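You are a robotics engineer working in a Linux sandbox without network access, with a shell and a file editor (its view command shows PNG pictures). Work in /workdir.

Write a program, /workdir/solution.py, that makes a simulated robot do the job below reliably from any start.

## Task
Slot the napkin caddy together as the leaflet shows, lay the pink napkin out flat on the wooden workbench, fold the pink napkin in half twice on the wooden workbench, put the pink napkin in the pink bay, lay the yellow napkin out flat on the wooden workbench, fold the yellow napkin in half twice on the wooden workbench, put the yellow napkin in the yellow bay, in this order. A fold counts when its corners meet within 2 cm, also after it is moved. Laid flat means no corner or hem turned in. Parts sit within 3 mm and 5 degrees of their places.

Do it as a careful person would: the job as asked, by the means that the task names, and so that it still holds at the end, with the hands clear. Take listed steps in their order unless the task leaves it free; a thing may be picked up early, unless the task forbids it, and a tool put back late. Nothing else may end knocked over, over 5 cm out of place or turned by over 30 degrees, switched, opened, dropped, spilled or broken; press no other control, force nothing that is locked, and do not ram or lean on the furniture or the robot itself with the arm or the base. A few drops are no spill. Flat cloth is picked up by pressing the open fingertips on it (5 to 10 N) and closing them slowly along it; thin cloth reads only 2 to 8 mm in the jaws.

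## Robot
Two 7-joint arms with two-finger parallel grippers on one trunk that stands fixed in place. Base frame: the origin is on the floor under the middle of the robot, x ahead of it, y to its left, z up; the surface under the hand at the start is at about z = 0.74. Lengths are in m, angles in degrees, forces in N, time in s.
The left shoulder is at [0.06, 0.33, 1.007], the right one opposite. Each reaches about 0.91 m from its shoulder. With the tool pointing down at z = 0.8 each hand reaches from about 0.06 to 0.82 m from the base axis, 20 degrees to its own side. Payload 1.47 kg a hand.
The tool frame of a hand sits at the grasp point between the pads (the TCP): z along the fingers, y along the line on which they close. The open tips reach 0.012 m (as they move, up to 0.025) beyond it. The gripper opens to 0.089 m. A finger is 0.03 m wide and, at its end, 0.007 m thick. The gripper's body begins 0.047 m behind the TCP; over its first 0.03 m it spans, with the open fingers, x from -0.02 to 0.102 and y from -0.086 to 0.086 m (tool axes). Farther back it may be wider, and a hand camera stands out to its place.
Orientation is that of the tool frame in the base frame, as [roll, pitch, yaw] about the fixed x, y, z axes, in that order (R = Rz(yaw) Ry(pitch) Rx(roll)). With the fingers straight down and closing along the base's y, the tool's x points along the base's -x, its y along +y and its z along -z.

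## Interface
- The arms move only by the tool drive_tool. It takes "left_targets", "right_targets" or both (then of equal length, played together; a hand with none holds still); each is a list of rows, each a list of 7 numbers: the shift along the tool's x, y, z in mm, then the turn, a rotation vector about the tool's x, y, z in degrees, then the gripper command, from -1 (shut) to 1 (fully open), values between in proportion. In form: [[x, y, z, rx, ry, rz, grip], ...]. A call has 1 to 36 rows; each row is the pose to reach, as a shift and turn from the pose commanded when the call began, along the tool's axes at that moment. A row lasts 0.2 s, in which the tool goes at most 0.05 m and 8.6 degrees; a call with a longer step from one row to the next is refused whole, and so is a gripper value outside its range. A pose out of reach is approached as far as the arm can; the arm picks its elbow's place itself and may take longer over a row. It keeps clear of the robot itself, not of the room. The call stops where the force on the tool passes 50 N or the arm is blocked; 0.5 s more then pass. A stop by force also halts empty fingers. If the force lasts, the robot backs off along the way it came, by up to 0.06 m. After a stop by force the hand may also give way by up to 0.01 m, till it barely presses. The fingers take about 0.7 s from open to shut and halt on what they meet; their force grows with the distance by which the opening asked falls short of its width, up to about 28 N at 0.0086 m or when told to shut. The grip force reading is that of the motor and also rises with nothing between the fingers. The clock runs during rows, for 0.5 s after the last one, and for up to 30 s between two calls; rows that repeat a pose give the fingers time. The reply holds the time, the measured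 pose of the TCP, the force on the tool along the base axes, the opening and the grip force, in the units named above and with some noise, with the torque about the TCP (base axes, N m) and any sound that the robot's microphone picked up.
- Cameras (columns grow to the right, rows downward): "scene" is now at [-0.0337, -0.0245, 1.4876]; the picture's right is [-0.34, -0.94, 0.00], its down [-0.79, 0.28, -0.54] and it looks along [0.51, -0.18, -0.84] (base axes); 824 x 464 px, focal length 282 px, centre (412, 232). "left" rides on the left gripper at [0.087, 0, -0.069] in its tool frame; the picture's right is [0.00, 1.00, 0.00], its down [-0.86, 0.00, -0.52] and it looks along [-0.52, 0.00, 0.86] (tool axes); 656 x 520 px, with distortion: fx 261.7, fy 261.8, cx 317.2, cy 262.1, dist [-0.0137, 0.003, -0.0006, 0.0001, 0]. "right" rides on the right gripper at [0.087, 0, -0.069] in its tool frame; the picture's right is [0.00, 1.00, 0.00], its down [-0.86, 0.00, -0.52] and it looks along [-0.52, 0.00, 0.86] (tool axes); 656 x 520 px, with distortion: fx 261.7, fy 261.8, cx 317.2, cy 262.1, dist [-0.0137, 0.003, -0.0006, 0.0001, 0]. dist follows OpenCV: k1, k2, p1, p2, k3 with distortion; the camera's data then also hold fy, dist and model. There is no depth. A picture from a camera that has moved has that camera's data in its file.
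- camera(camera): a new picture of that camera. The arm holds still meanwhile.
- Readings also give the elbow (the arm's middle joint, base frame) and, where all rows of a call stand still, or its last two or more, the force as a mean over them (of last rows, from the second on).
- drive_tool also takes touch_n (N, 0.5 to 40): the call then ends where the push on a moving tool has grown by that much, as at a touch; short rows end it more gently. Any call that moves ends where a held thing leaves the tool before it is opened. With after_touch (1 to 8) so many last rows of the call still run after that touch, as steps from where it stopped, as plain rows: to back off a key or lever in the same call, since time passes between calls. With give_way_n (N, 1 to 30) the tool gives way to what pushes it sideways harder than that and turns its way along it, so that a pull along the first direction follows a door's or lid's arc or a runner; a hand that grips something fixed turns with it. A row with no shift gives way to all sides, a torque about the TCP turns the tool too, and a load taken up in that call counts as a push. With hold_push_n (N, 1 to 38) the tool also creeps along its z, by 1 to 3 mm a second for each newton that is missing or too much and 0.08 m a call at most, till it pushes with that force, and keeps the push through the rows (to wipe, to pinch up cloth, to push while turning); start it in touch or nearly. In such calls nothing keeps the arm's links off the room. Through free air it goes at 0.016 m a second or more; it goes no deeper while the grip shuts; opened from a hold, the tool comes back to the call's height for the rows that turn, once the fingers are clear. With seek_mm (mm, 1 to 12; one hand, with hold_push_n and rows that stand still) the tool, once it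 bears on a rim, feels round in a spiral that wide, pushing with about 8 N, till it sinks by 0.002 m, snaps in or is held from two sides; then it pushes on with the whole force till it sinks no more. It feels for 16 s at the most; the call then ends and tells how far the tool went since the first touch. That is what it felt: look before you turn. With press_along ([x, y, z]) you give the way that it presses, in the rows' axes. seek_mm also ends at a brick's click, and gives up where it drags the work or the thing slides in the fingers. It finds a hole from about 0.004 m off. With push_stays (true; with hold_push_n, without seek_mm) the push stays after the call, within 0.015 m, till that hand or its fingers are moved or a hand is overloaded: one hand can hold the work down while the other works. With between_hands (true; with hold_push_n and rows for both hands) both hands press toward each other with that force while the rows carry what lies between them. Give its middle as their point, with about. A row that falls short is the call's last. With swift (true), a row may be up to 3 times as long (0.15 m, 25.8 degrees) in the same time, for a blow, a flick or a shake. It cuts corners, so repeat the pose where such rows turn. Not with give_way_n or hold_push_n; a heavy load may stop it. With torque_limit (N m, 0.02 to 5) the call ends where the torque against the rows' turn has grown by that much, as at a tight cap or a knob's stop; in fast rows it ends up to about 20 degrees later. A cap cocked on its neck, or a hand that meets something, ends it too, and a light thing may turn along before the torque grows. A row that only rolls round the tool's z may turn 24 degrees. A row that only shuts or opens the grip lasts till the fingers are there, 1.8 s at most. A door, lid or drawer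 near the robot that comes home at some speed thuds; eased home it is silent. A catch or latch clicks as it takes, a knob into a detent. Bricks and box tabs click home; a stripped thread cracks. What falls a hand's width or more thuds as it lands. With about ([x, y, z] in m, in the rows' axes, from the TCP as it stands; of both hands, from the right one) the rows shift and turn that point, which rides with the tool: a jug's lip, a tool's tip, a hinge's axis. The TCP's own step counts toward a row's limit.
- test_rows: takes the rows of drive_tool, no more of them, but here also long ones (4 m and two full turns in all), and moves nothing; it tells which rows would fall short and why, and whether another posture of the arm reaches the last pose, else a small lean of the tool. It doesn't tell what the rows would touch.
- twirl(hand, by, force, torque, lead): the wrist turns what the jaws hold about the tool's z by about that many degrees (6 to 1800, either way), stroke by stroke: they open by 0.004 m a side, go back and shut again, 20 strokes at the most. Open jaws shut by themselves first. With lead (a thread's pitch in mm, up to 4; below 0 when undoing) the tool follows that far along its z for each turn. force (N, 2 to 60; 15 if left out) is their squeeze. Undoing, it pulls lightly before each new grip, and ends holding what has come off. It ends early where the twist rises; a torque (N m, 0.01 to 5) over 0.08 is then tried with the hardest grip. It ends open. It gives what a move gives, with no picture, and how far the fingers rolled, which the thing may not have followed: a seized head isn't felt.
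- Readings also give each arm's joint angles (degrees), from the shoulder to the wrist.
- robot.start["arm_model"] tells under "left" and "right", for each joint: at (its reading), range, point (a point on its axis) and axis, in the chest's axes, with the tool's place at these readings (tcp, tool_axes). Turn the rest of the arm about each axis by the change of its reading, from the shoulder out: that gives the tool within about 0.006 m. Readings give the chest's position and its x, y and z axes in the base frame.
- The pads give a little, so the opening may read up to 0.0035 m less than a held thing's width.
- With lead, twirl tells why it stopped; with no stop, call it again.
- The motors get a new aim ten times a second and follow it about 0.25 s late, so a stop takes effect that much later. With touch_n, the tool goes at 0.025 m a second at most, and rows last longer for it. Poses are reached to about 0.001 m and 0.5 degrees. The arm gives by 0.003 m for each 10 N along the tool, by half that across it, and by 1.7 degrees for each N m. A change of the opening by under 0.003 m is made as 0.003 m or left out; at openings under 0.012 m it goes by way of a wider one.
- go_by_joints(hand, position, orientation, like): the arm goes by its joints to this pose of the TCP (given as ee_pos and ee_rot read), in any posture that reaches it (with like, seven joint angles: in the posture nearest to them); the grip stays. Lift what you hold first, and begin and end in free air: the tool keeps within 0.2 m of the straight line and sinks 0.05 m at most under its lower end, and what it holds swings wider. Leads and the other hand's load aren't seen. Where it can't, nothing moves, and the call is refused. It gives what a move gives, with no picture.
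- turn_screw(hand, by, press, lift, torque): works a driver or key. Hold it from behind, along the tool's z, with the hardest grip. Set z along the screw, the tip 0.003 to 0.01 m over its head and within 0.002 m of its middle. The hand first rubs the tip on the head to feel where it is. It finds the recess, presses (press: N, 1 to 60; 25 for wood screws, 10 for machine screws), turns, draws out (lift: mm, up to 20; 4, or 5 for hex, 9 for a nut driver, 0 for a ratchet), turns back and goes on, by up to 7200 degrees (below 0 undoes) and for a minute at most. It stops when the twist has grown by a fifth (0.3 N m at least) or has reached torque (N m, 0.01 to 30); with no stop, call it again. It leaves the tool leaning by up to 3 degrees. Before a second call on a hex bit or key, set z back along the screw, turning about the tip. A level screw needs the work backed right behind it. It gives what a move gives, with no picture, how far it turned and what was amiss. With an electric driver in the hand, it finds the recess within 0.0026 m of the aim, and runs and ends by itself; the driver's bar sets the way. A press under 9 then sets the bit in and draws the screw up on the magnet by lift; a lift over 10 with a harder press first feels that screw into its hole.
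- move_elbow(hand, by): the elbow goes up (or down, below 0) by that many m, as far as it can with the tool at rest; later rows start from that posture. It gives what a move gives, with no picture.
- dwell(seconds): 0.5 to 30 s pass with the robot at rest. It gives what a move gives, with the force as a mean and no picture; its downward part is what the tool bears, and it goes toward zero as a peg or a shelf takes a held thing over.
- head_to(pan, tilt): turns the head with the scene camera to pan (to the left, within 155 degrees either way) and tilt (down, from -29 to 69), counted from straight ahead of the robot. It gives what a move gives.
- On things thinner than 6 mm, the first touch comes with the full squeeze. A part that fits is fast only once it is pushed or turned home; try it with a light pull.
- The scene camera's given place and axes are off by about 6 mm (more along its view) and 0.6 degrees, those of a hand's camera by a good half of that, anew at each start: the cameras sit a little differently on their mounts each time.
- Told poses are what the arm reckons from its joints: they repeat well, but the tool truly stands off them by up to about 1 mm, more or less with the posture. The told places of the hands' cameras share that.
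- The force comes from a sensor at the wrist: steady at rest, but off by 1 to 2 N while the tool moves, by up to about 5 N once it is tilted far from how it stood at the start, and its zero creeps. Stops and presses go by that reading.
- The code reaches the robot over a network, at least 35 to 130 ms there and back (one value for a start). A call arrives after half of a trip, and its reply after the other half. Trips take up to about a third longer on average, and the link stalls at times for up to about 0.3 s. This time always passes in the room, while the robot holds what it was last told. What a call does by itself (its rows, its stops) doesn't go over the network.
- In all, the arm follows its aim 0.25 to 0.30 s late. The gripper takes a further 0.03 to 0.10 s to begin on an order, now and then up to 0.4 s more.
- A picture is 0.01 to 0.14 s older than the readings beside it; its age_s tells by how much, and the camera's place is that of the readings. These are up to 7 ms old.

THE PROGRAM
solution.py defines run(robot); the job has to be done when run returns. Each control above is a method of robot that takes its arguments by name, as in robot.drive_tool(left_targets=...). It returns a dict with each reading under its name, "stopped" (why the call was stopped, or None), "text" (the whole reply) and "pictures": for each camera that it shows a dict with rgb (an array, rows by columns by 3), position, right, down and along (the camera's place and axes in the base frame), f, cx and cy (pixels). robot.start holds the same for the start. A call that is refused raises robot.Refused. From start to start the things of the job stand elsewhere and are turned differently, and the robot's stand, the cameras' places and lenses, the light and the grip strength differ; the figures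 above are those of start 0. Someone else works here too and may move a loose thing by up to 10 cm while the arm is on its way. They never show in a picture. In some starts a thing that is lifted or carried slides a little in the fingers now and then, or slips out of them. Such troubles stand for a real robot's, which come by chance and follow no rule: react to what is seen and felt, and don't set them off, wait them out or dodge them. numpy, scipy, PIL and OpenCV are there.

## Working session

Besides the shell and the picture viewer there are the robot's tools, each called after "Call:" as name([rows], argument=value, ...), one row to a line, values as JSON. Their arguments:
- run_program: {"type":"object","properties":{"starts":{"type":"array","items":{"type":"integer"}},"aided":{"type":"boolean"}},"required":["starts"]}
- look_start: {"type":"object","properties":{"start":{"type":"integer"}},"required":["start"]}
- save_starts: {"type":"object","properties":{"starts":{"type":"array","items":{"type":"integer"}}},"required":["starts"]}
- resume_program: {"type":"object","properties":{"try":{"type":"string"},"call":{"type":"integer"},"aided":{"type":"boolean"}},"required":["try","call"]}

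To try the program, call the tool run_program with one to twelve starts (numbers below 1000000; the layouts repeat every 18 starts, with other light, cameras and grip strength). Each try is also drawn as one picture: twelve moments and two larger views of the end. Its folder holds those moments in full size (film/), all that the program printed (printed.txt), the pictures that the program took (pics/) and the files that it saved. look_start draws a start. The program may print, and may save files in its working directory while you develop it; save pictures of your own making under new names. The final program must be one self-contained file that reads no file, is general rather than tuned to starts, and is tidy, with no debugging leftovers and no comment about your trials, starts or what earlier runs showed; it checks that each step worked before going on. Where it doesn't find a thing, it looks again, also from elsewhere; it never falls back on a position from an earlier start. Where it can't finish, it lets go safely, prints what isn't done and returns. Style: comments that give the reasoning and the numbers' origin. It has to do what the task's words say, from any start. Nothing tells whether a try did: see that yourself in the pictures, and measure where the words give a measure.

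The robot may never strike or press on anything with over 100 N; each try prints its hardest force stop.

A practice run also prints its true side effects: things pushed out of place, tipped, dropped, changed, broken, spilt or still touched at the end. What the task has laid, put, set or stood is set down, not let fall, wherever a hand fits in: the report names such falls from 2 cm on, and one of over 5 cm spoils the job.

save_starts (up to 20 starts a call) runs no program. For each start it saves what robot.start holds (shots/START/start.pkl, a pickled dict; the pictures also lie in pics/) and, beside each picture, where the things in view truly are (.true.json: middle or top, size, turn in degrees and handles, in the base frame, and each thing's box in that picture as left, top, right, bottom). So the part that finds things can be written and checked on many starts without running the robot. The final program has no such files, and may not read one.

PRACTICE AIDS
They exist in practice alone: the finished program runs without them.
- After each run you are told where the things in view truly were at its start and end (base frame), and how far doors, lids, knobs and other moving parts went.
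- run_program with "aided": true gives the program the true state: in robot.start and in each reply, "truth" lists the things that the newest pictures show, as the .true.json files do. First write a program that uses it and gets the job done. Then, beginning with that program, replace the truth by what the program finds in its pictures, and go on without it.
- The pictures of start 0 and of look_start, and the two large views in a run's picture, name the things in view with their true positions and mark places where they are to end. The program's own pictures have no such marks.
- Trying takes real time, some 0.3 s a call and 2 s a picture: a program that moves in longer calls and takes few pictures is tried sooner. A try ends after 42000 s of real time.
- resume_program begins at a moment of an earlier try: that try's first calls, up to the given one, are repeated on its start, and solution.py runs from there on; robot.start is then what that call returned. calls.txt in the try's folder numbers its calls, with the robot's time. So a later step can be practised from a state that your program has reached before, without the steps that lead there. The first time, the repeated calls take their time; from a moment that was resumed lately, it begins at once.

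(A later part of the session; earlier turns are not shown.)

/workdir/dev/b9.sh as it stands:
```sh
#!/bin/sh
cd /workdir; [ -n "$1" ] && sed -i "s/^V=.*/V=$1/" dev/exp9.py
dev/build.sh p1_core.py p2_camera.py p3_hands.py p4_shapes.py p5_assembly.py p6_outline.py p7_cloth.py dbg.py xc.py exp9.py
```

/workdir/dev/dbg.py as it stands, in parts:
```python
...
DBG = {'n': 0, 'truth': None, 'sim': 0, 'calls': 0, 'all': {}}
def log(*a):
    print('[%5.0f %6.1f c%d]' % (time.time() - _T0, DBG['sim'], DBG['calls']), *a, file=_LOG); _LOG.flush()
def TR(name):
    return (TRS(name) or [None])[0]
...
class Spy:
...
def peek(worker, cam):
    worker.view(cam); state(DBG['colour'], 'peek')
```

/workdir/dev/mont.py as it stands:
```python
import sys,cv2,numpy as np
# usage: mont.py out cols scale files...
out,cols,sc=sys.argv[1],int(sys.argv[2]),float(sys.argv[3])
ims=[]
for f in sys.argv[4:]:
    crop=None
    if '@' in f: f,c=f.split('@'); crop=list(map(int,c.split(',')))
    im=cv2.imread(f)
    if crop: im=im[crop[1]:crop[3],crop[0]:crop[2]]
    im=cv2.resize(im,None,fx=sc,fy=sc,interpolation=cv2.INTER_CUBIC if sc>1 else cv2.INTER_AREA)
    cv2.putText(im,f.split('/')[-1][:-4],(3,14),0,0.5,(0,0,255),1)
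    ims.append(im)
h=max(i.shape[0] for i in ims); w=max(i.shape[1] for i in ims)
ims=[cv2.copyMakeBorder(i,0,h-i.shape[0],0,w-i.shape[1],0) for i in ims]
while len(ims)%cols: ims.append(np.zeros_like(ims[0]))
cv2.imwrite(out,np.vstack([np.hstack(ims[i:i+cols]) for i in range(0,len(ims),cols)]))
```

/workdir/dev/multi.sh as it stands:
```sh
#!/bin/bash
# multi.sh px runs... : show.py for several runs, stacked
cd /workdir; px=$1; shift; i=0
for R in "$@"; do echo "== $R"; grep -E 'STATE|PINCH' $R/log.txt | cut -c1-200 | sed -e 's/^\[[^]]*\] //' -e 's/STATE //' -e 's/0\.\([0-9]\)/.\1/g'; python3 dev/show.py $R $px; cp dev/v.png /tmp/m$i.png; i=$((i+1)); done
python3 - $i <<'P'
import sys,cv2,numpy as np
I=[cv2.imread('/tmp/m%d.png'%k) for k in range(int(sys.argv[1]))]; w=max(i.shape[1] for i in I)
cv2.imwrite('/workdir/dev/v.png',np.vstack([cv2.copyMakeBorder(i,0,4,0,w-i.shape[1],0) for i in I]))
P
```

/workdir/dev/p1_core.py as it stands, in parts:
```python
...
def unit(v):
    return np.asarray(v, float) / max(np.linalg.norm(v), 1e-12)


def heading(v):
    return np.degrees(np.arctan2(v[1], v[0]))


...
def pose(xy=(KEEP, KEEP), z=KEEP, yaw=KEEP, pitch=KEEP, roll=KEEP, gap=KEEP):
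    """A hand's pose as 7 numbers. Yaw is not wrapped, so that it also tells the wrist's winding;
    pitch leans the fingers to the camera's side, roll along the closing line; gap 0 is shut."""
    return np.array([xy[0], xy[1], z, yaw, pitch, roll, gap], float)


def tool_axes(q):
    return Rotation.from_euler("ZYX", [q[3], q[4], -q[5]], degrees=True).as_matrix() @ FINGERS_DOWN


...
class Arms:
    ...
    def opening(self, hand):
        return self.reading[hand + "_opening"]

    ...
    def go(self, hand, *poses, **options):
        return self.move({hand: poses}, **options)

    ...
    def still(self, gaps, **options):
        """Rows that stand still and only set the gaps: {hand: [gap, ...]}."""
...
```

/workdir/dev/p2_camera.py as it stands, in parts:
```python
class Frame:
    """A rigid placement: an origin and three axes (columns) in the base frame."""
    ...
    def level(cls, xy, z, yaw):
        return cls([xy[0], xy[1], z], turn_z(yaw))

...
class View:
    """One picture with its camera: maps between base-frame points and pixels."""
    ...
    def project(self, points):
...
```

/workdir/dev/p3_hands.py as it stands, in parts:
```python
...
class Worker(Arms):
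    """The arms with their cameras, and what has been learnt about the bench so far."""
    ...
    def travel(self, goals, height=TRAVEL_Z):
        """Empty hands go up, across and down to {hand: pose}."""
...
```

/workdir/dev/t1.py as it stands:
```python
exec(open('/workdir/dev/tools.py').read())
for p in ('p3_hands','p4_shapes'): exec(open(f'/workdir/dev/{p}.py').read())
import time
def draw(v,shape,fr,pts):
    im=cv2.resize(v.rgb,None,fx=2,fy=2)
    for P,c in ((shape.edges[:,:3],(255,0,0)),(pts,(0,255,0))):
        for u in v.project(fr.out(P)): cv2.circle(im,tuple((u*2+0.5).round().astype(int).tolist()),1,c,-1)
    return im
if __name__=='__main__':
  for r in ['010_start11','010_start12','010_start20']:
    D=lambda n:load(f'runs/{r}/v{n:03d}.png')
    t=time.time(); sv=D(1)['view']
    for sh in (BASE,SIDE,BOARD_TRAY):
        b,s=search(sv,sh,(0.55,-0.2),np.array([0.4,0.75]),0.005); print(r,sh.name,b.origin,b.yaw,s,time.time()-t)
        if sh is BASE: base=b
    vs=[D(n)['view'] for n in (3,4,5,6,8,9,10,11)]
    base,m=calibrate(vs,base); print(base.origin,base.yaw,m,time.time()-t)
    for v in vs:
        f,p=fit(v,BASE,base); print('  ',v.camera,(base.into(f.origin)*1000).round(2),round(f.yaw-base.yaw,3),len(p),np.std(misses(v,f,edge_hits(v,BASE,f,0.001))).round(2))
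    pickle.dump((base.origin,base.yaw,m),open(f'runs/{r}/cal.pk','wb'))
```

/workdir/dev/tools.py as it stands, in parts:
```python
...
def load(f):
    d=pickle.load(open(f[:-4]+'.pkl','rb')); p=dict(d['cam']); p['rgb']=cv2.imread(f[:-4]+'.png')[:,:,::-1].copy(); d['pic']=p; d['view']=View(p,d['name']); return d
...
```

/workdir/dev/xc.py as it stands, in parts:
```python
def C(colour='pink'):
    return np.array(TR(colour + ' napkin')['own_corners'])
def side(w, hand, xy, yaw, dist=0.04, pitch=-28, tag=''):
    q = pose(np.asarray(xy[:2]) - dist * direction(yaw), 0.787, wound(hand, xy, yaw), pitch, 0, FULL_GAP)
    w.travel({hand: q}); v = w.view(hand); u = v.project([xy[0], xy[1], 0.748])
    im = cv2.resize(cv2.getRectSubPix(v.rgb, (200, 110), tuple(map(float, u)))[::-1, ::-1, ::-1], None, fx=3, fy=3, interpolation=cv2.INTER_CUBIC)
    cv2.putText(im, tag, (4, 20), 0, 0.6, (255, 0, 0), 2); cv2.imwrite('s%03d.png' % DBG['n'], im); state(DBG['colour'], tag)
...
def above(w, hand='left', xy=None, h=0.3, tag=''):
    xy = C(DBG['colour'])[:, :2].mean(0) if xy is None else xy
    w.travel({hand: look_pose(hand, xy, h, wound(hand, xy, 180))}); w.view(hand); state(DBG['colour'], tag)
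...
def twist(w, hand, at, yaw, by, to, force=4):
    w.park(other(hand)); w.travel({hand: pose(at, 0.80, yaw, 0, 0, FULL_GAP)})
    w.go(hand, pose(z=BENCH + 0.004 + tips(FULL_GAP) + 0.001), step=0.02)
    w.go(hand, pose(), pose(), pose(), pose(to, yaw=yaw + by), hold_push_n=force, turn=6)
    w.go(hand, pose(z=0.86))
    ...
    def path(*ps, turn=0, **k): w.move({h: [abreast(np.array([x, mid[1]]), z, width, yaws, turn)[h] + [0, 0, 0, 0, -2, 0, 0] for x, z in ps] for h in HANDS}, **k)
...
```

View /workdir/dev/v.png

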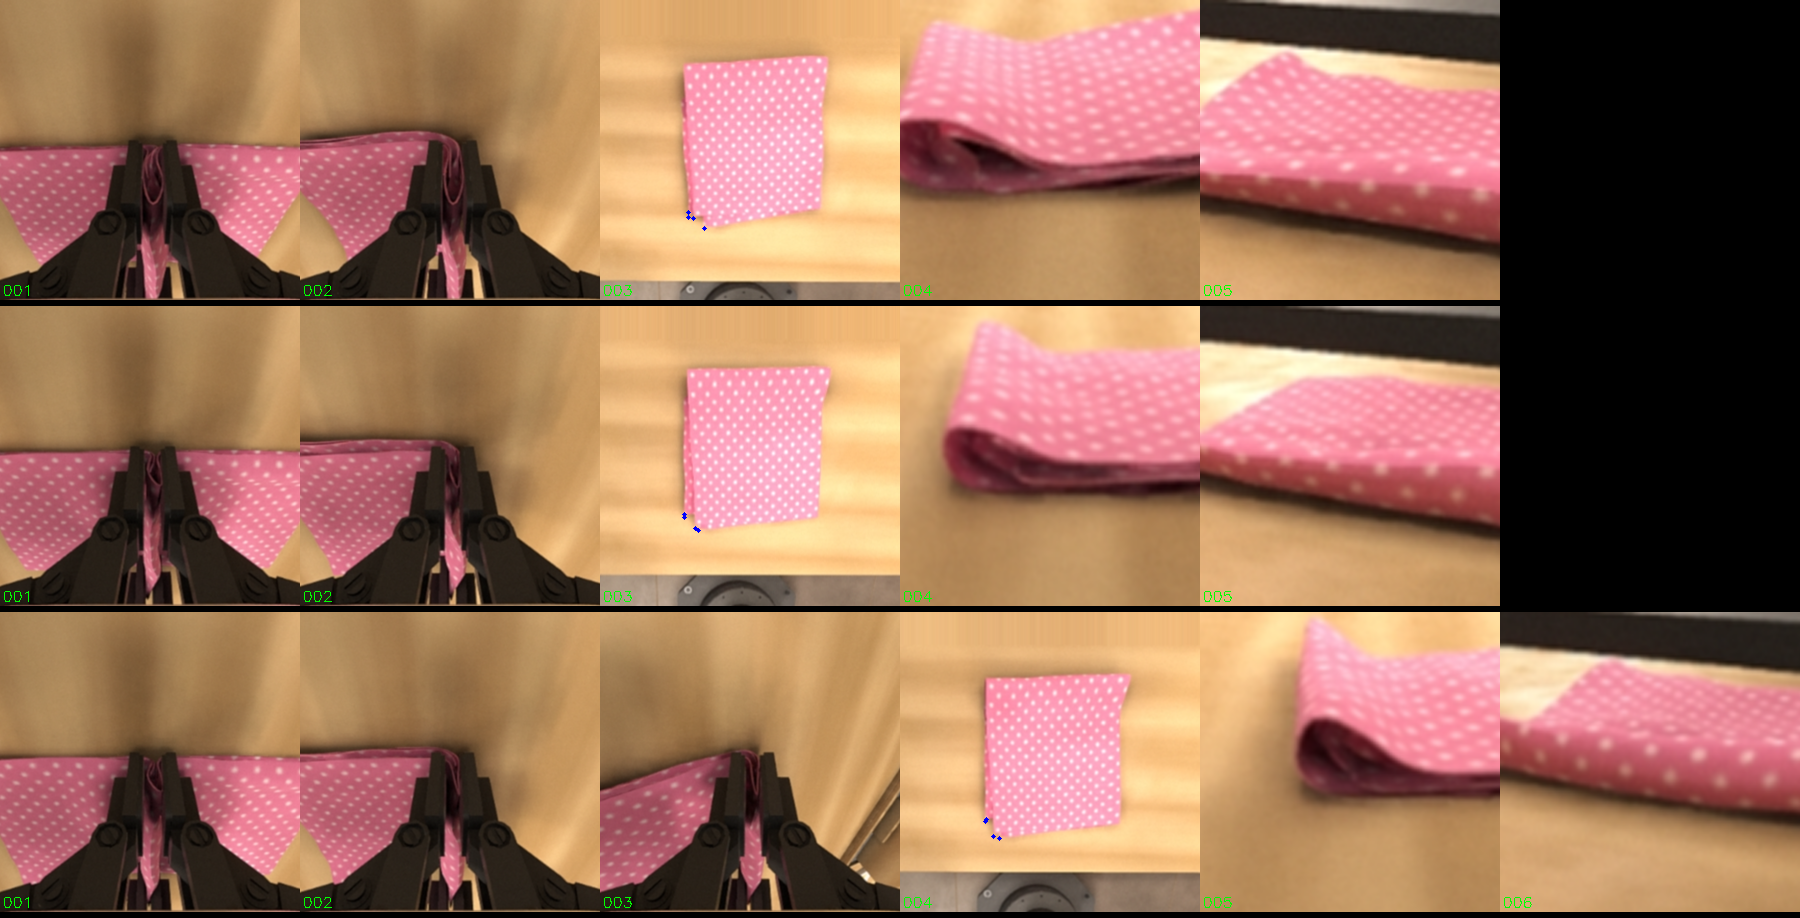

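```bash
cd /workdir
python3 - <<'E'
import pickle,numpy as np
s=pickle.load(open('shots/0/start.pkl','rb'))
for j in s['arm_model']['left']['joints'] if 'joints' in s['arm_model']['left'] else s['arm_model']['left']: print(j)
E
python3 dev/mont.py dev/v.png 3 0.75 shots/0/*scene.png shots/5/*scene.png shots/8/*scene.png shots/11/*scene.png shots/9/*scene.png shots/3/*scene.png 2>&1 | tail -1; ls shots/0 shots/0/* | head
```

```text
at
range
point
axis
slides
tcp
tool_axes

shots/0/start.pkl

shots/0:
pics
start.pkl

shots/0/pics:
000_left.json
000_left.png
000_left.true.json
```

```bash
cd /workdir; python3 - <<'E'
import pickle,numpy as np
s=pickle.load(open('shots/0/start.pkl','rb'))
print(s['arm_model']['left']['range'])
E
python3 dev/mont.py dev/v.png 3 0.75 shots/{0,5,8,11,9,3}/pics/000_scene.png 2>&1 | tail -1
```

```text
[[-175.0, 175.0], [-116.0, 118.0], [-175.0, 175.0], [-3.0, 181.0], [-175.0, 175.0], [-95.0, 178.0], [-175.0, 175.0]]
```

View /workdir/dev/v.png

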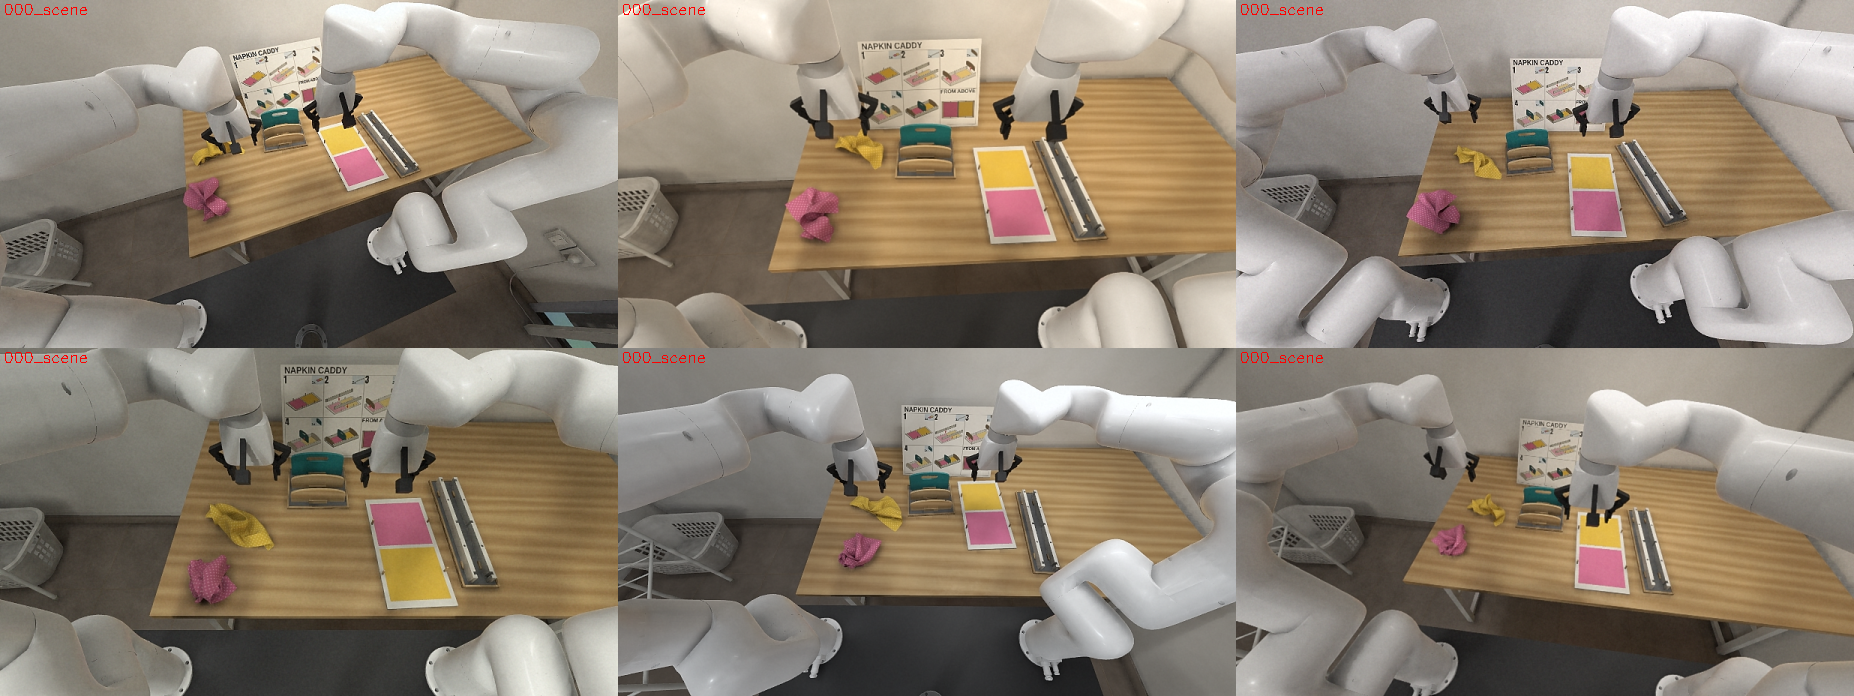

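```bash
cd /workdir; cat >> dev/xc.py <<'E'
def tip_pose(xyz, yaw, roll, gap, pitch=0):
    q = pose(xyz, xyz[2], yaw, pitch, roll, gap); q[:3] -= 0.025 * tool_axes(q)[:, 2]; return q
def strip_frame(way):
    # middle, unit along (toward way), unit toward tube; from the truth
    c = C()[:, :2]; o = (c @ way).argsort(); a = c[o[2:]].mean(0); b = c[o[:2]].mean(0); along = unit(a - b)
    n = np.array([along[1], -along[0]]); n *= np.sign((np.array(TR('pink napkin')['middle'][:2]) - a) @ n)
    return (a + b) / 2 + 0.063 * n, along, n, a, b
def fold2c(w, ye, tilt=55, end=-25, high=0.05, drop=0.012, across=0.0, depth=0.025):
    mid, along, n, a, b = strip_frame([0, 1]); yaw = 90 + heading(along)
    g = a + (0.063 + across) * n - depth * along; t = b + (0.063 + across) * n + depth * along
    q = tip_pose([*g, 0.741], yaw, -tilt, 0.04); back = q.copy(); back[:3] -= 0.05 * tool_axes(q)[:, 2]
    w.travel({'left': pose(back, 0.9, *back[3:])}); w.go('left', back); w.go('left', q, q, step=0.02); peek(w, 'left')
    w.still({'left': [0]}); log('PINCH', w.opening('left')); peek(w, 'left')
    P = [(0.04, 0.03, 0.05), (0.15, 0.07, 0.2), (0.3, 0.10, 0.4), (0.5, 0.11, 0.65), (0.7, 0.10, 0.85), (0.88, 0.075, 1), (1, high, 1)]
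    w.go('left', *[tip_pose([*(g + s * (t - g)), 0.742 + h], yaw, -(tilt + r * (end - tilt)), 0) for s, h, r in P], step=0.02, turn=6); peek(w, 'left')
    b2 = strip_frame([0, 1]); c = C(); low = c[c[:, 2].argsort()[:2]].mean(0)[:2]; log('PINCH moved', low - b)
    t = t + low - b
    w.go('left', tip_pose([*t, 0.742 + high], yaw, -end, 0), tip_pose([*t, 0.744 + drop], yaw, -end, 0), step=0.01); peek(w, 'left')
    q = w.aim['left'].copy(); ax = tool_axes(q); y = ax[:, 1] * np.sign(ax[2, 1])
    rows = []
    for gp in (0.014, 0.03):
        r = q.copy(); r[6] = gp; r[2] += gp / 2 * y[2]; rows.append(r)
    r = r.copy(); r[:2] -= 0.02 * along; r[2] += 0.005; rows.append(r); r = r.copy(); r[:2] -= 0.02 * along; r[2] += 0.08; rows.append(r)
    w.go('left', *rows, step=0.01); above(w, tag='FOLD2')
E
cat > dev/exp9.py <<'E'
V=1
def run(robot):
    robot=Spy(robot); w=Worker(robot); DBG['colour']='pink'; w.parked={'right'}; w.caddy=Frame.level((0.523,-0.24),0.748,0); edge=0.308; ye=0.45
    mid,along,n,a,b=strip_frame([1,0])
    twist(w,'left',mid,180,90-heading(along),[0.42,ye+0.03-0.126]); above(w,tag='SLID')
    fold2c(w,ye)
    side(w,'left',C()[:,:2].mean(0)+[0,0.05],180+180,tag='hem side')
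E
dev/b9.sh 1
```

```text
(no output)
```

Call:
resume_program(try="025_start68", call=134, aided=true)

```text
start 68: the program crashed; ended at 246 s after 0 calls; force stops 0; side effects: none; picture: runs/034_start68/film.png
truly, at the start (base frame, m): caddy side middle [0.517, -0.445, 0.762], turned -89.0 degrees; caddy side middle [0.517, -0.395, 0.762], turned 91.0 degrees; caddy end board middle [0.648, 0.022, 0.776], turned -103.0 degrees; caddy end board middle [0.706, 0.008, 0.776], turned -103.0 degrees; caddy divider middle [0.765, -0.005, 0.796], turned -103.0 degrees; pink napkin middle [0.451, 0.324, 0.758], its own corners [[0.44, 0.317, 0.744], [0.382, 0.256, 0.751], [0.488, 0.257, 0.741], [0.531, 0.432, 0.741]], 36% lying open; wooden workbench top [0.698, -0.31, 0.74], turned -90.0 degrees; pink bay top [0.439, -0.24, 0.748], turned -90.0 degrees; yellow napkin middle [0.725, 0.288, 0.755], its own corners [[0.774, 0.382, 0.755], [0.74, 0.326, 0.741], [0.639, 0.191, 0.741], [0.768, 0.342, 0.785]], 25% lying open; yellow bay top [0.606, -0.24, 0.748], turned -90.0 degrees; napkin caddy middle [0.523, -0.24, 0.756], turned -90.0 degrees; narrow tray middle [0.517, -0.42, 0.747], turned -89.0 degrees; board tray middle [0.706, 0.008, 0.751], turned -103.0 degrees
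truly, at the end (base frame, m): caddy side middle [0.517, -0.445, 0.762], turned -89.0 degrees; caddy side middle [0.517, -0.395, 0.762], turned 91.0 degrees; caddy end board middle [0.648, 0.022, 0.776], turned -103.0 degrees; caddy end board middle [0.706, 0.008, 0.776], turned -103.0 degrees; caddy divider middle [0.765, -0.005, 0.796], turned -103.0 degrees; pink napkin middle [0.443, 0.122, 0.741], its own corners [[0.569, 0.184, 0.741], [0.314, 0.176, 0.741], [0.314, 0.179, 0.746], [0.568, 0.184, 0.742]], 50% lying open; wooden workbench top [0.698, -0.31, 0.74], turned -90.0 degrees; pink bay top [0.439, -0.24, 0.748], turned -90.0 degrees; yellow napkin middle [0.725, 0.288, 0.755], its own corners [[0.774, 0.382, 0.755], [0.74, 0.326, 0.741], [0.639, 0.191, 0.741], [0.768, 0.342, 0.785]], 25% lying open; yellow bay top [0.606, -0.24, 0.748], turned -90.0 degrees; narrow tray middle [0.517, -0.42, 0.747], turned -89.0 degrees; board tray middle [0.706, 0.008, 0.751], turned -103.0 degrees
Traceback (most recent call last):
  File "solution.py", line 1442, in run
    mid,along,n,a,b=strip_frame([1,0])
                    ~~~~~~~~~~~^^^^^^^
  File "solution.py", line 1420, in strip_frame
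    n = np.array([along[1], -along[0]]); n *= np.sign((np.array(TR('pink napkin')['middle'][:2]) - a) @ n)
                                                                ~~~~~~~~~~~~~~~~~^^^^^^^^^^
KeyError: 'middle'
```

```bash
cd /workdir; dev/multi.sh 300 runs/034_start68; cat runs/034_start68/printed.txt | tail -5; grep -n 'short\|stop' runs/034_start68/log.txt | cut -c1-250
```

```text
== runs/034_start68
                    ~~~~~~~~~~~^^^^^^^
  File "solution.py", line 1420, in strip_frame
    n = np.array([along[1], -along[0]]); n *= np.sign((np.array(TR('pink napkin')['middle'][:2]) - a) @ n)
                                                                ~~~~~~~~~~~~~~~~~^^^^^^^^^^
KeyError: 'middle'Traceback (most recent call last):
  File "/workdir/dev/show.py", line 15, in <module>
    n=1800//px; grid([ims[i:i+n] for i in range(0,len(ims),n)],'/workdir/dev/v.png')
                ~~~~^^^^^^^^^^^^^^^^^^^^^^^^^^^^^^^^^^^^^^^^^^^^^^^^^^^^^^^^^^^^^^^^
  File "<string>", line 15, in grid
ValueError: max() iterable argument is empty
```

View /workdir/dev/v.png

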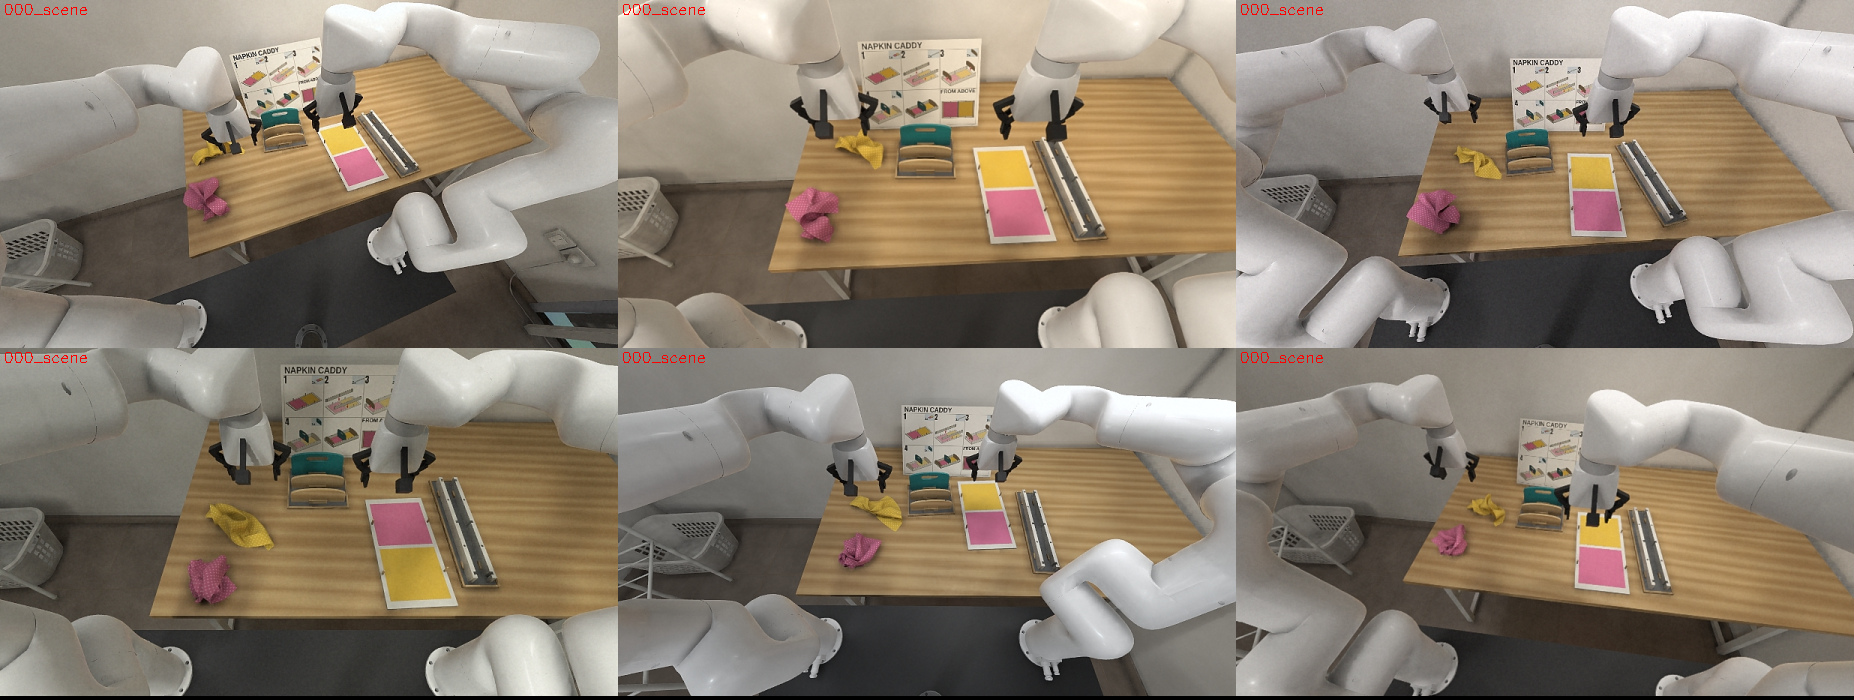

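```bash
cd /workdir; python3 -c "
import json; print([t for t in json.load(open('shots/0/pics/000_scene.true.json')) if t['name'] in ('pink napkin','wooden workbench')])"
```

```text
Traceback (most recent call last):
  File "<string>", line 2, in <module>
    import json; print([t for t in json.load(open('shots/0/pics/000_scene.true.json')) if t['name'] in ('pink napkin','wooden workbench')])
                                                                                          ~^^^^^^^^
TypeError: string indices must be integers, not 'str'
```

```bash
cd /workdir; python3 -c "
import pickle; print([t for t in pickle.load(open('runs/033_start68/v004.pkl','rb'))['truth'] if t['name'] in ('pink napkin','wooden workbench')])"
```

```text
[{'name': 'pink napkin', 'centre': [0.408, 0.118, 0.744], 'corners': [[0.47, 0.055, 0.756], [0.468, 0.181, 0.747], [0.339, 0.172, 0.748], [0.349, 0.045, 0.749]], 'top_z': 0.759, 'own_corners': [[0.353, 0.181, 0.748], [0.336, 0.166, 0.741], [0.339, 0.172, 0.748], [0.355, 0.18, 0.747]], 'lies_open': 0.27}, {'name': 'wooden workbench', 'top': [0.698, -0.31, 0.74], 'size': [1.52, 0.78], 'yaw': -90.0}]
```

```bash
cd /workdir; sed -i "s/\['middle'\]/['centre']/" dev/xc.py; dev/b9.sh 1
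```

```text
(no output)
```

Call:
resume_program(try="025_start68", call=134, aided=true)

```text
start 68: the program ran to its end; ended at 292 s after 28 calls; force stops 0; side effects: none; picture: runs/035_start68/film.png
truly, at the start (base frame, m): caddy side middle [0.517, -0.445, 0.762], turned -89.0 degrees; caddy side middle [0.517, -0.395, 0.762], turned 91.0 degrees; caddy end board middle [0.648, 0.022, 0.776], turned -103.0 degrees; caddy end board middle [0.706, 0.008, 0.776], turned -103.0 degrees; caddy divider middle [0.765, -0.005, 0.796], turned -103.0 degrees; pink napkin middle [0.451, 0.324, 0.758], its own corners [[0.44, 0.317, 0.744], [0.382, 0.256, 0.751], [0.488, 0.257, 0.741], [0.531, 0.432, 0.741]], 36% lying open; wooden workbench top [0.698, -0.31, 0.74], turned -90.0 degrees; pink bay top [0.439, -0.24, 0.748], turned -90.0 degrees; yellow napkin middle [0.725, 0.288, 0.755], its own corners [[0.774, 0.382, 0.755], [0.74, 0.326, 0.741], [0.639, 0.191, 0.741], [0.768, 0.342, 0.785]], 25% lying open; yellow bay top [0.606, -0.24, 0.748], turned -90.0 degrees; napkin caddy middle [0.523, -0.24, 0.756], turned -90.0 degrees; narrow tray middle [0.517, -0.42, 0.747], turned -89.0 degrees; board tray middle [0.706, 0.008, 0.751], turned -103.0 degrees
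truly, at the end (base frame, m): caddy side middle [0.517, -0.445, 0.762], turned -89.0 degrees; caddy side middle [0.517, -0.395, 0.762], turned 91.0 degrees; caddy end board middle [0.648, 0.022, 0.776], turned -103.0 degrees; caddy end board middle [0.706, 0.008, 0.776], turned -103.0 degrees; caddy divider middle [0.765, -0.005, 0.796], turned -103.0 degrees; pink napkin middle [0.417, 0.274, 0.744], its own corners [[0.381, 0.287, 0.746], [0.358, 0.232, 0.741], [0.356, 0.232, 0.742], [0.363, 0.189, 0.752]], 28% lying open; wooden workbench top [0.698, -0.31, 0.74], turned -90.0 degrees; pink bay top [0.439, -0.24, 0.748], turned -90.0 degrees; yellow napkin middle [0.725, 0.288, 0.755], its own corners [[0.774, 0.382, 0.755], [0.74, 0.326, 0.741], [0.639, 0.191, 0.741], [0.768, 0.342, 0.785]], 25% lying open; yellow bay top [0.606, -0.24, 0.748], turned -90.0 degrees; narrow tray middle [0.517, -0.42, 0.747], turned -89.0 degrees
```

```bash
cd /workdir; dev/multi.sh 300 runs/035_start68; grep -n 'short\|stop' runs/035_start68/log.txt | cut -c1-250
```

```text
== runs/035_start68
SLID open .52 top .748 d [257, 6, 255, 2, 257, 255] [[.361, .483, .738], [.358, .226, .741], [.356, .226, .747], [.361, .481, .739]] 
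peek open .52 top .747 d [254, 6, 254, 4, 254, 254] [[.36, .48, .731], [.358, .226, .741], [.356, .226, .747], [.36, .48, .735]] 
PINCH .0105
peek open .5 top .754 d [253, 5, 252, 2, 253, 252] [[.368, .485, .732], [.359, .232, .741], [.357, .232, .746], [.368, .484, .734]] 
peek open .22 top .814 d [78, 5, 73, 5, 75, 76] [[.373, .274, .806], [.359, .232, .741], [.356, .232, .745], [.37, .269, .807]] 
PINCH moved [.0005 .006 ]
peek open .22 top .779 d [62, 2, 54, 31, 63, 54] [[.367, .294, .745], [.358, .232, .741], [.356, .232, .742], [.373, .276, .77]] 
FOLD2 open .28 top .771 d [59, 2, 44, 99, 60, 44] [[.381, .287, .746], [.358, .232, .741], [.356, .232, .742], [.363, .189, .752]] 
hem side open .28 top .771 d [59, 2, 44, 99, 60, 44] [[.381, .287, .746], [.358, .232, .741], [.356, .232, .742], [.363, .189, .752]] 
34:[  198  290.7 c26]     l[0.3255, 0.2843, 0.8681][-179.8, 27.8, 180.0] F[0.1, 0.3, 0.5] o0.0887 j7=-120  left hand out of reach, approached as far as the arm can: row 3 (row 3: joint 4 at its end (1 is at the shoulder); short by 0.01 m and 0.0 degr
35:[  200  291.6 c27]     l[0.3269, 0.2829, 0.8586][179.9, 27.2, -180.0] F[0.0, -0.2, 0.2] o0.0887 j7=-119  left hand out of reach, approached as far as the arm can: row 1 (row 1: joint 4 at its end (1 is at the shoulder); short by 0.018 m and 1.0 de
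```

View /workdir/dev/v.png

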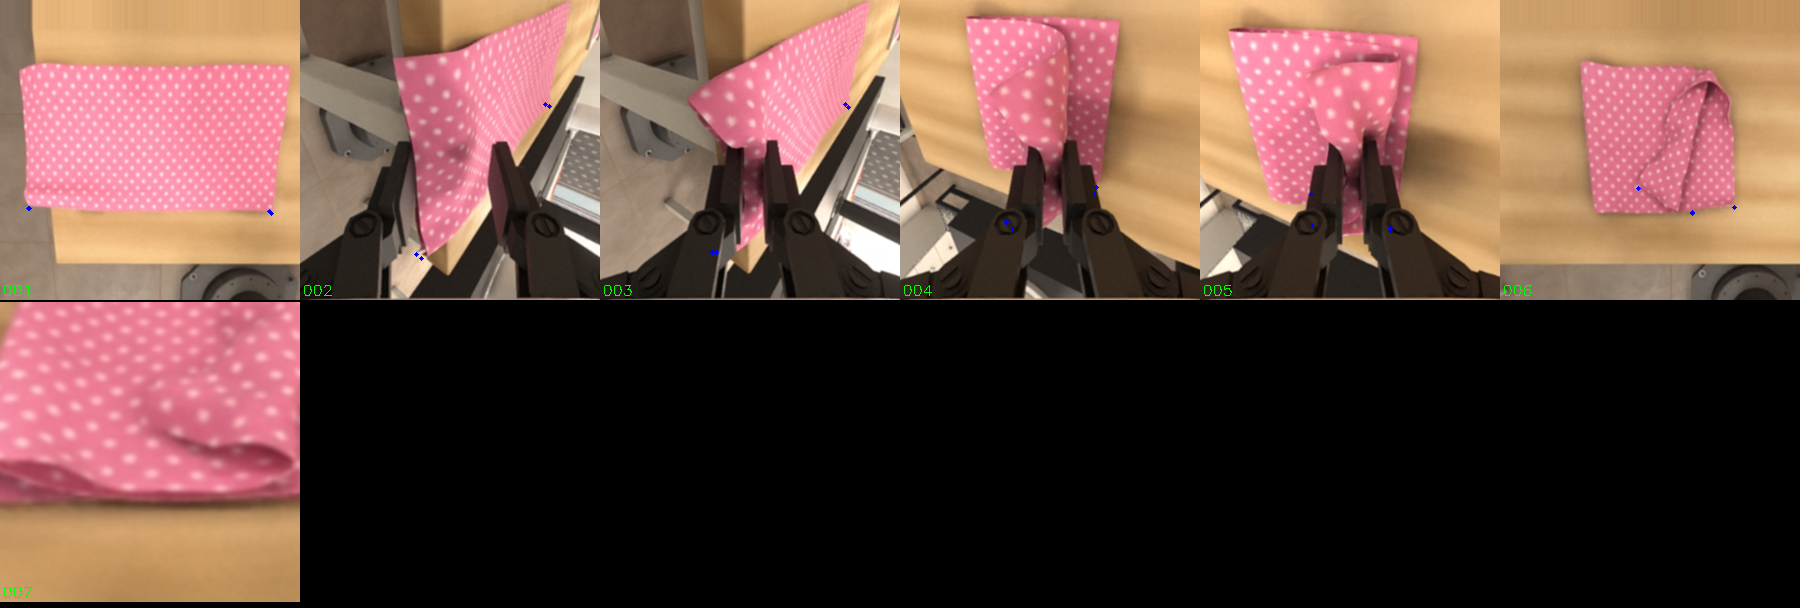

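```bash
cd /workdir; python3 - <<'E'
s=open('dev/xc.py').read()
a=s.index("    q = tip_pose([*g, 0.741]"); b=s.index("    P = [(0.04")
s=s[:a]+'''    up = np.array([*(-np.cos(np.radians(tilt)) * along), np.sin(np.radians(tilt))]); out = np.array([*along, 0]); G = np.array([*g, 0.741])
    def low(p, gap): return tip_pose(p + gap / 2 * up, yaw, -tilt, gap)
    back = low(G + 0.05 * out - [0, 0, 0.03], 0.06)
    w.travel({'left': pose(back, 0.9, *back[3:])}); w.go('left', back); w.go('left', low(G - [0, 0, 0.03], 0.06), low(G, 0.06), step=0.015); peek(w, 'left')
    w.go('left', *[low(G, gp) for gp in (0.045, 0.03, 0.014, 0, 0)]); log('PINCH', w.opening('left')); peek(w, 'left')
'''+s[b:]
s=s.replace("def fold2c(w, ye, tilt=55","def fold2c(w, ye, tilt=70")
open('dev/xc.py','w').write(s)
E
cat > dev/exp9.py <<'E'
V=1
def run(robot):
    robot=Spy(robot); w=Worker(robot); DBG['colour']='pink'; w.parked={'right'}; w.caddy=Frame.level((0.523,-0.24),0.748,0); edge=0.308; ye=0.45
    mid,along,n,a,b=strip_frame([1,0])
    twist(w,'left',mid,180,90-heading(along),[0.42,ye+0.03-0.128]); above(w,tag='SLID')
    fold2c(w,ye)
    side(w,'left',C()[:,:2].mean(0)+[0.04,0],90,tag='end side')
E
dev/b9.sh 1
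```

```text
(no output)
```

Call:
resume_program(try="025_start68", call=134, aided=true)

```text
start 68: the program ran to its end; ended at 292 s after 29 calls; force stops 2, the hardest at 69 N; side effects: none; picture: runs/036_start68/film.png
truly, at the start (base frame, m): caddy side middle [0.517, -0.445, 0.762], turned -89.0 degrees; caddy side middle [0.517, -0.395, 0.762], turned 91.0 degrees; caddy end board middle [0.648, 0.022, 0.776], turned -103.0 degrees; caddy end board middle [0.706, 0.008, 0.776], turned -103.0 degrees; caddy divider middle [0.765, -0.005, 0.796], turned -103.0 degrees; pink napkin middle [0.451, 0.324, 0.758], its own corners [[0.44, 0.317, 0.744], [0.382, 0.256, 0.751], [0.488, 0.257, 0.741], [0.531, 0.432, 0.741]], 36% lying open; wooden workbench top [0.698, -0.31, 0.74], turned -90.0 degrees; pink bay top [0.439, -0.24, 0.748], turned -90.0 degrees; yellow napkin middle [0.725, 0.288, 0.755], its own corners [[0.774, 0.382, 0.755], [0.74, 0.326, 0.741], [0.639, 0.191, 0.741], [0.768, 0.342, 0.785]], 25% lying open; yellow bay top [0.606, -0.24, 0.748], turned -90.0 degrees; napkin caddy middle [0.523, -0.24, 0.756], turned -90.0 degrees; narrow tray middle [0.517, -0.42, 0.747], turned -89.0 degrees; board tray middle [0.706, 0.008, 0.751], turned -103.0 degrees
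truly, at the end (base frame, m): caddy side middle [0.517, -0.445, 0.762], turned -89.0 degrees; caddy side middle [0.517, -0.395, 0.762], turned 91.0 degrees; caddy end board middle [0.648, 0.022, 0.776], turned -103.0 degrees; caddy end board middle [0.706, 0.008, 0.776], turned -103.0 degrees; caddy divider middle [0.765, -0.005, 0.796], turned -103.0 degrees; pink napkin middle [0.416, 0.274, 0.743], its own corners [[0.363, 0.205, 0.755], [0.358, 0.224, 0.741], [0.356, 0.224, 0.742], [0.362, 0.204, 0.754]], 28% lying open; wooden workbench top [0.698, -0.31, 0.74], turned -90.0 degrees; pink bay top [0.439, -0.24, 0.748], turned -90.0 degrees; yellow napkin middle [0.725, 0.288, 0.755], its own corners [[0.774, 0.382, 0.755], [0.74, 0.326, 0.741], [0.639, 0.191, 0.741], [0.768, 0.342, 0.785]], 25% lying open; yellow bay top [0.606, -0.24, 0.748], turned -90.0 degrees; board tray middle [0.706, 0.008, 0.751], turned -103.0 degrees; narrow tray middle [0.517, -0.42, 0.747], turned -89.0 degrees; napkin caddy middle [0.523, -0.24, 0.756], turned -90.0 degrees
```

```bash
cd /workdir; dev/multi.sh 300 runs/036_start68; grep -n 'short\|stop' runs/036_start68/log.txt | cut -c1-250
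```

```text
== runs/036_start68
SLID open .51 top .749 d [256, 5, 255, 1, 256, 255] [[.361, .48, .739], [.358, .224, .741], [.356, .224, .746], [.361, .479, .74]] 
peek open .51 top .749 d [256, 5, 255, 1, 256, 255] [[.361, .48, .739], [.358, .224, .741], [.356, .224, .746], [.361, .479, .74]] 
PINCH .0564
peek open .51 top .749 d [256, 5, 255, 1, 256, 255] [[.361, .48, .739], [.358, .224, .741], [.356, .224, .746], [.361, .479, .74]] 
peek open .25 top .814 d [68, 5, 49, 20, 63, 53] [[.364, .23, .809], [.358, .224, .741], [.356, .224, .746], [.37, .218, .793]] 
PINCH moved [0. 0.]
peek open .25 top .784 d [42, 2, 34, 11, 42, 34] [[.383, .218, .775], [.358, .224, .741], [.356, .224, .743], [.379, .212, .766]] 
FOLD2 open .28 top .756 d [24, 2, 24, 1, 24, 24] [[.363, .205, .755], [.358, .224, .741], [.356, .224, .742], [.362, .204, .754]] 
end side open .28 top .756 d [24, 2, 24, 1, 24, 24] [[.363, .205, .755], [.358, .224, .741], [.356, .224, .742], [.362, .204, .754]] 
14:[   73  269.7 c13]     l[0.4229, 0.4655, 0.7517][110.9, 0.1, -0.2] F[3.1, 2.7, -3.8] o0.0629 j7=-63 stopped in row 6 (left hand): the force on the tool passed its limit at 69 N (the readings are from after the stop); the commanded pose is now the 
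17:[   78  270.9 c15]     l[0.4222, 0.4692, 0.7484][111.4, 0.2, -0.3] F[-1.3, 1.5, 0.3] o0.0564 j7=-63 stopped in row 3 (left hand): the force on the tool passed its limit at 56 N (the readings are from after the stop); the commanded pose is now the 
```

View /workdir/dev/v.png

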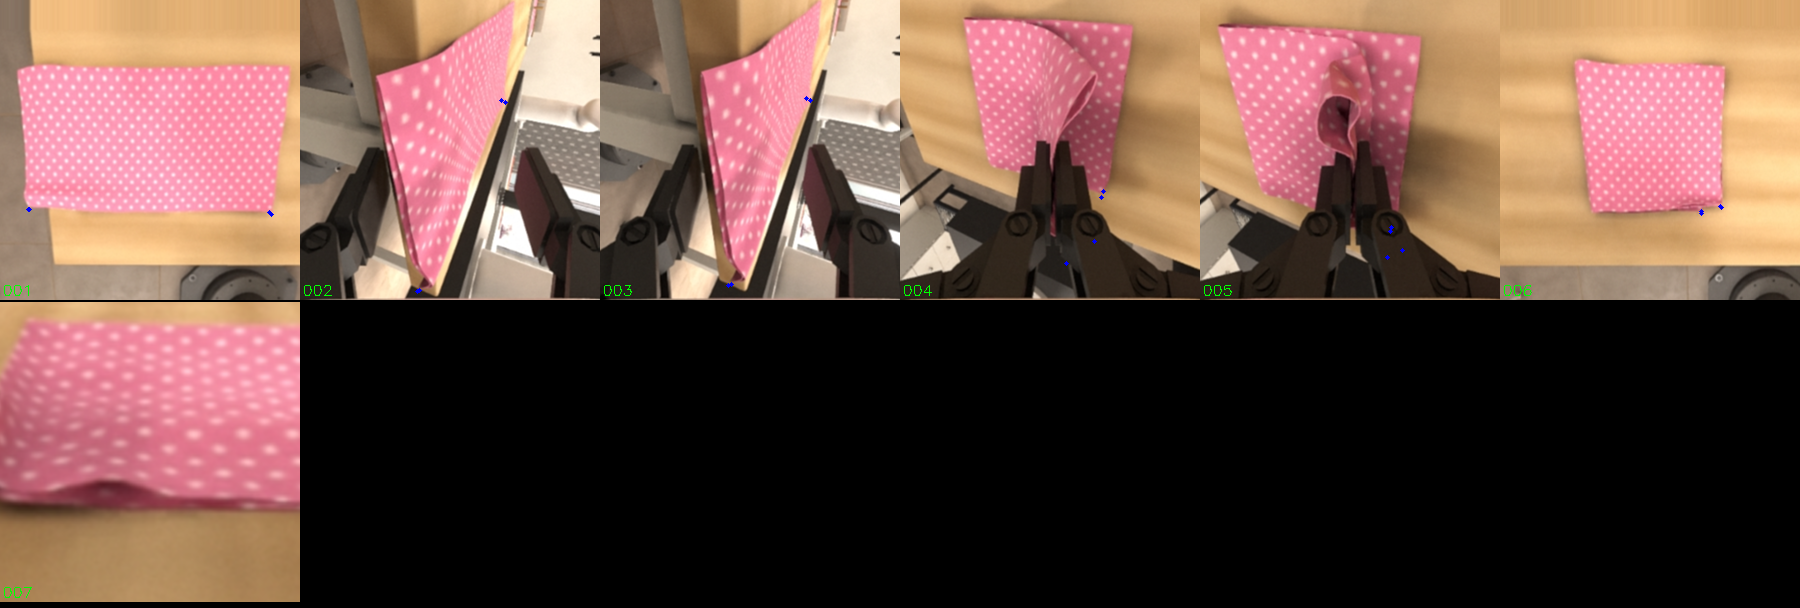

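```bash
cd /workdir; sed -n 10,19p runs/036_start68/log.txt | cut -c1-420; cat dev/lib.py; python3 - <<'E'
import sys; sys.path.insert(0,'dev')
from lib import *
import pickle
ims=[]
for n in (1,2):
    d=pickle.load(open('runs/036_start68/v%03d.pkl'%n,'rb')); p=dict(d['cam'],rgb=cv2.imread('runs/036_start68/v%03d.png'%n)[:,:,::-1].copy()); v=View(p,'left')
    im=cv2.resize(p['rgb'][:,:,::-1],None,fx=1.4,fy=1.4)
    for z,col in ((0.74,(0,255,0)),(0.715,(255,0,0))):
        for x in np.arange(0.308,0.5 if n==2 else 0.7,0.01):
            u=v.project([x,0.45,z])*1.4; cv2.circle(im,tuple(int(a) for a in u),2,col,-1)
    ims.append(im)
cv2.imwrite('dev/v.png',np.hstack(ims))
E
```

```text
[   61  261.6 c9] STATE SLID open 0.51 top 0.749 d [256, 5, 255, 1, 256, 255] [[0.361, 0.48, 0.739], [0.358, 0.224, 0.741], [0.356, 0.224, 0.746], [0.361, 0.479, 0.74]] 
[   65  264.8 c10]    {'hand': 'left', 'position': [0.42459074703387983, 0.5167408463178969, 0.93], 'orientation': [110.0, 0.0, -0.896925231961344], 'like': [np.float64(-27.12120931082023), 20, 0, 100, 0, 70, np.float64(-28.01813454278158)]} l[0.4243, 0.517, 0.9301][110.0, -0.1, -0.7] F[0.2, 0.2, -0.2] o0.0887 j7=-53 
[   67  266.1 c11]     l[0.4246, 0.516, 0.9001][110.0, 0.0, -0.7] F[0.2, 0.0, -0.3] o0.0598 j7=-55 
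[   70  267.6 c12]     l[0.4249, 0.5174, 0.7473][109.9, 0.0, -0.9] F[0.1, 0.1, -0.4] o0.0598 j7=-62 
[   73  269.7 c13]     l[0.4229, 0.4655, 0.7517][110.9, 0.1, -0.2] F[3.1, 2.7, -3.8] o0.0629 j7=-63 stopped in row 6 (left hand): the force on the tool passed its limit at 69 N (the readings are from after the stop); the commanded pose is now the measured one
[   75  269.7 c14]    pic v002 left
[   75  269.7 c14] STATE peek open 0.51 top 0.749 d [256, 5, 255, 1, 256, 255] [[0.361, 0.48, 0.739], [0.358, 0.224, 0.741], [0.356, 0.224, 0.746], [0.361, 0.479, 0.74]] 
[   78  270.9 c15]     l[0.4222, 0.4692, 0.7484][111.4, 0.2, -0.3] F[-1.3, 1.5, 0.3] o0.0564 j7=-63 stopped in row 3 (left hand): the force on the tool passed its limit at 56 N (the readings are from after the stop); the commanded pose is now the measured one
[   78  270.9 c15] PINCH 0.0564
[   80  270.9 c16]    pic v003 left
__name__='x'; exec(open('/workdir/dev/t1.py').read()); log=lambda *a:None; state=peek=log
for p in ('p5_assembly','p6_outline','p7_cloth'): exec(open(f'/workdir/dev/{p}.py').read())
class W: pass
```

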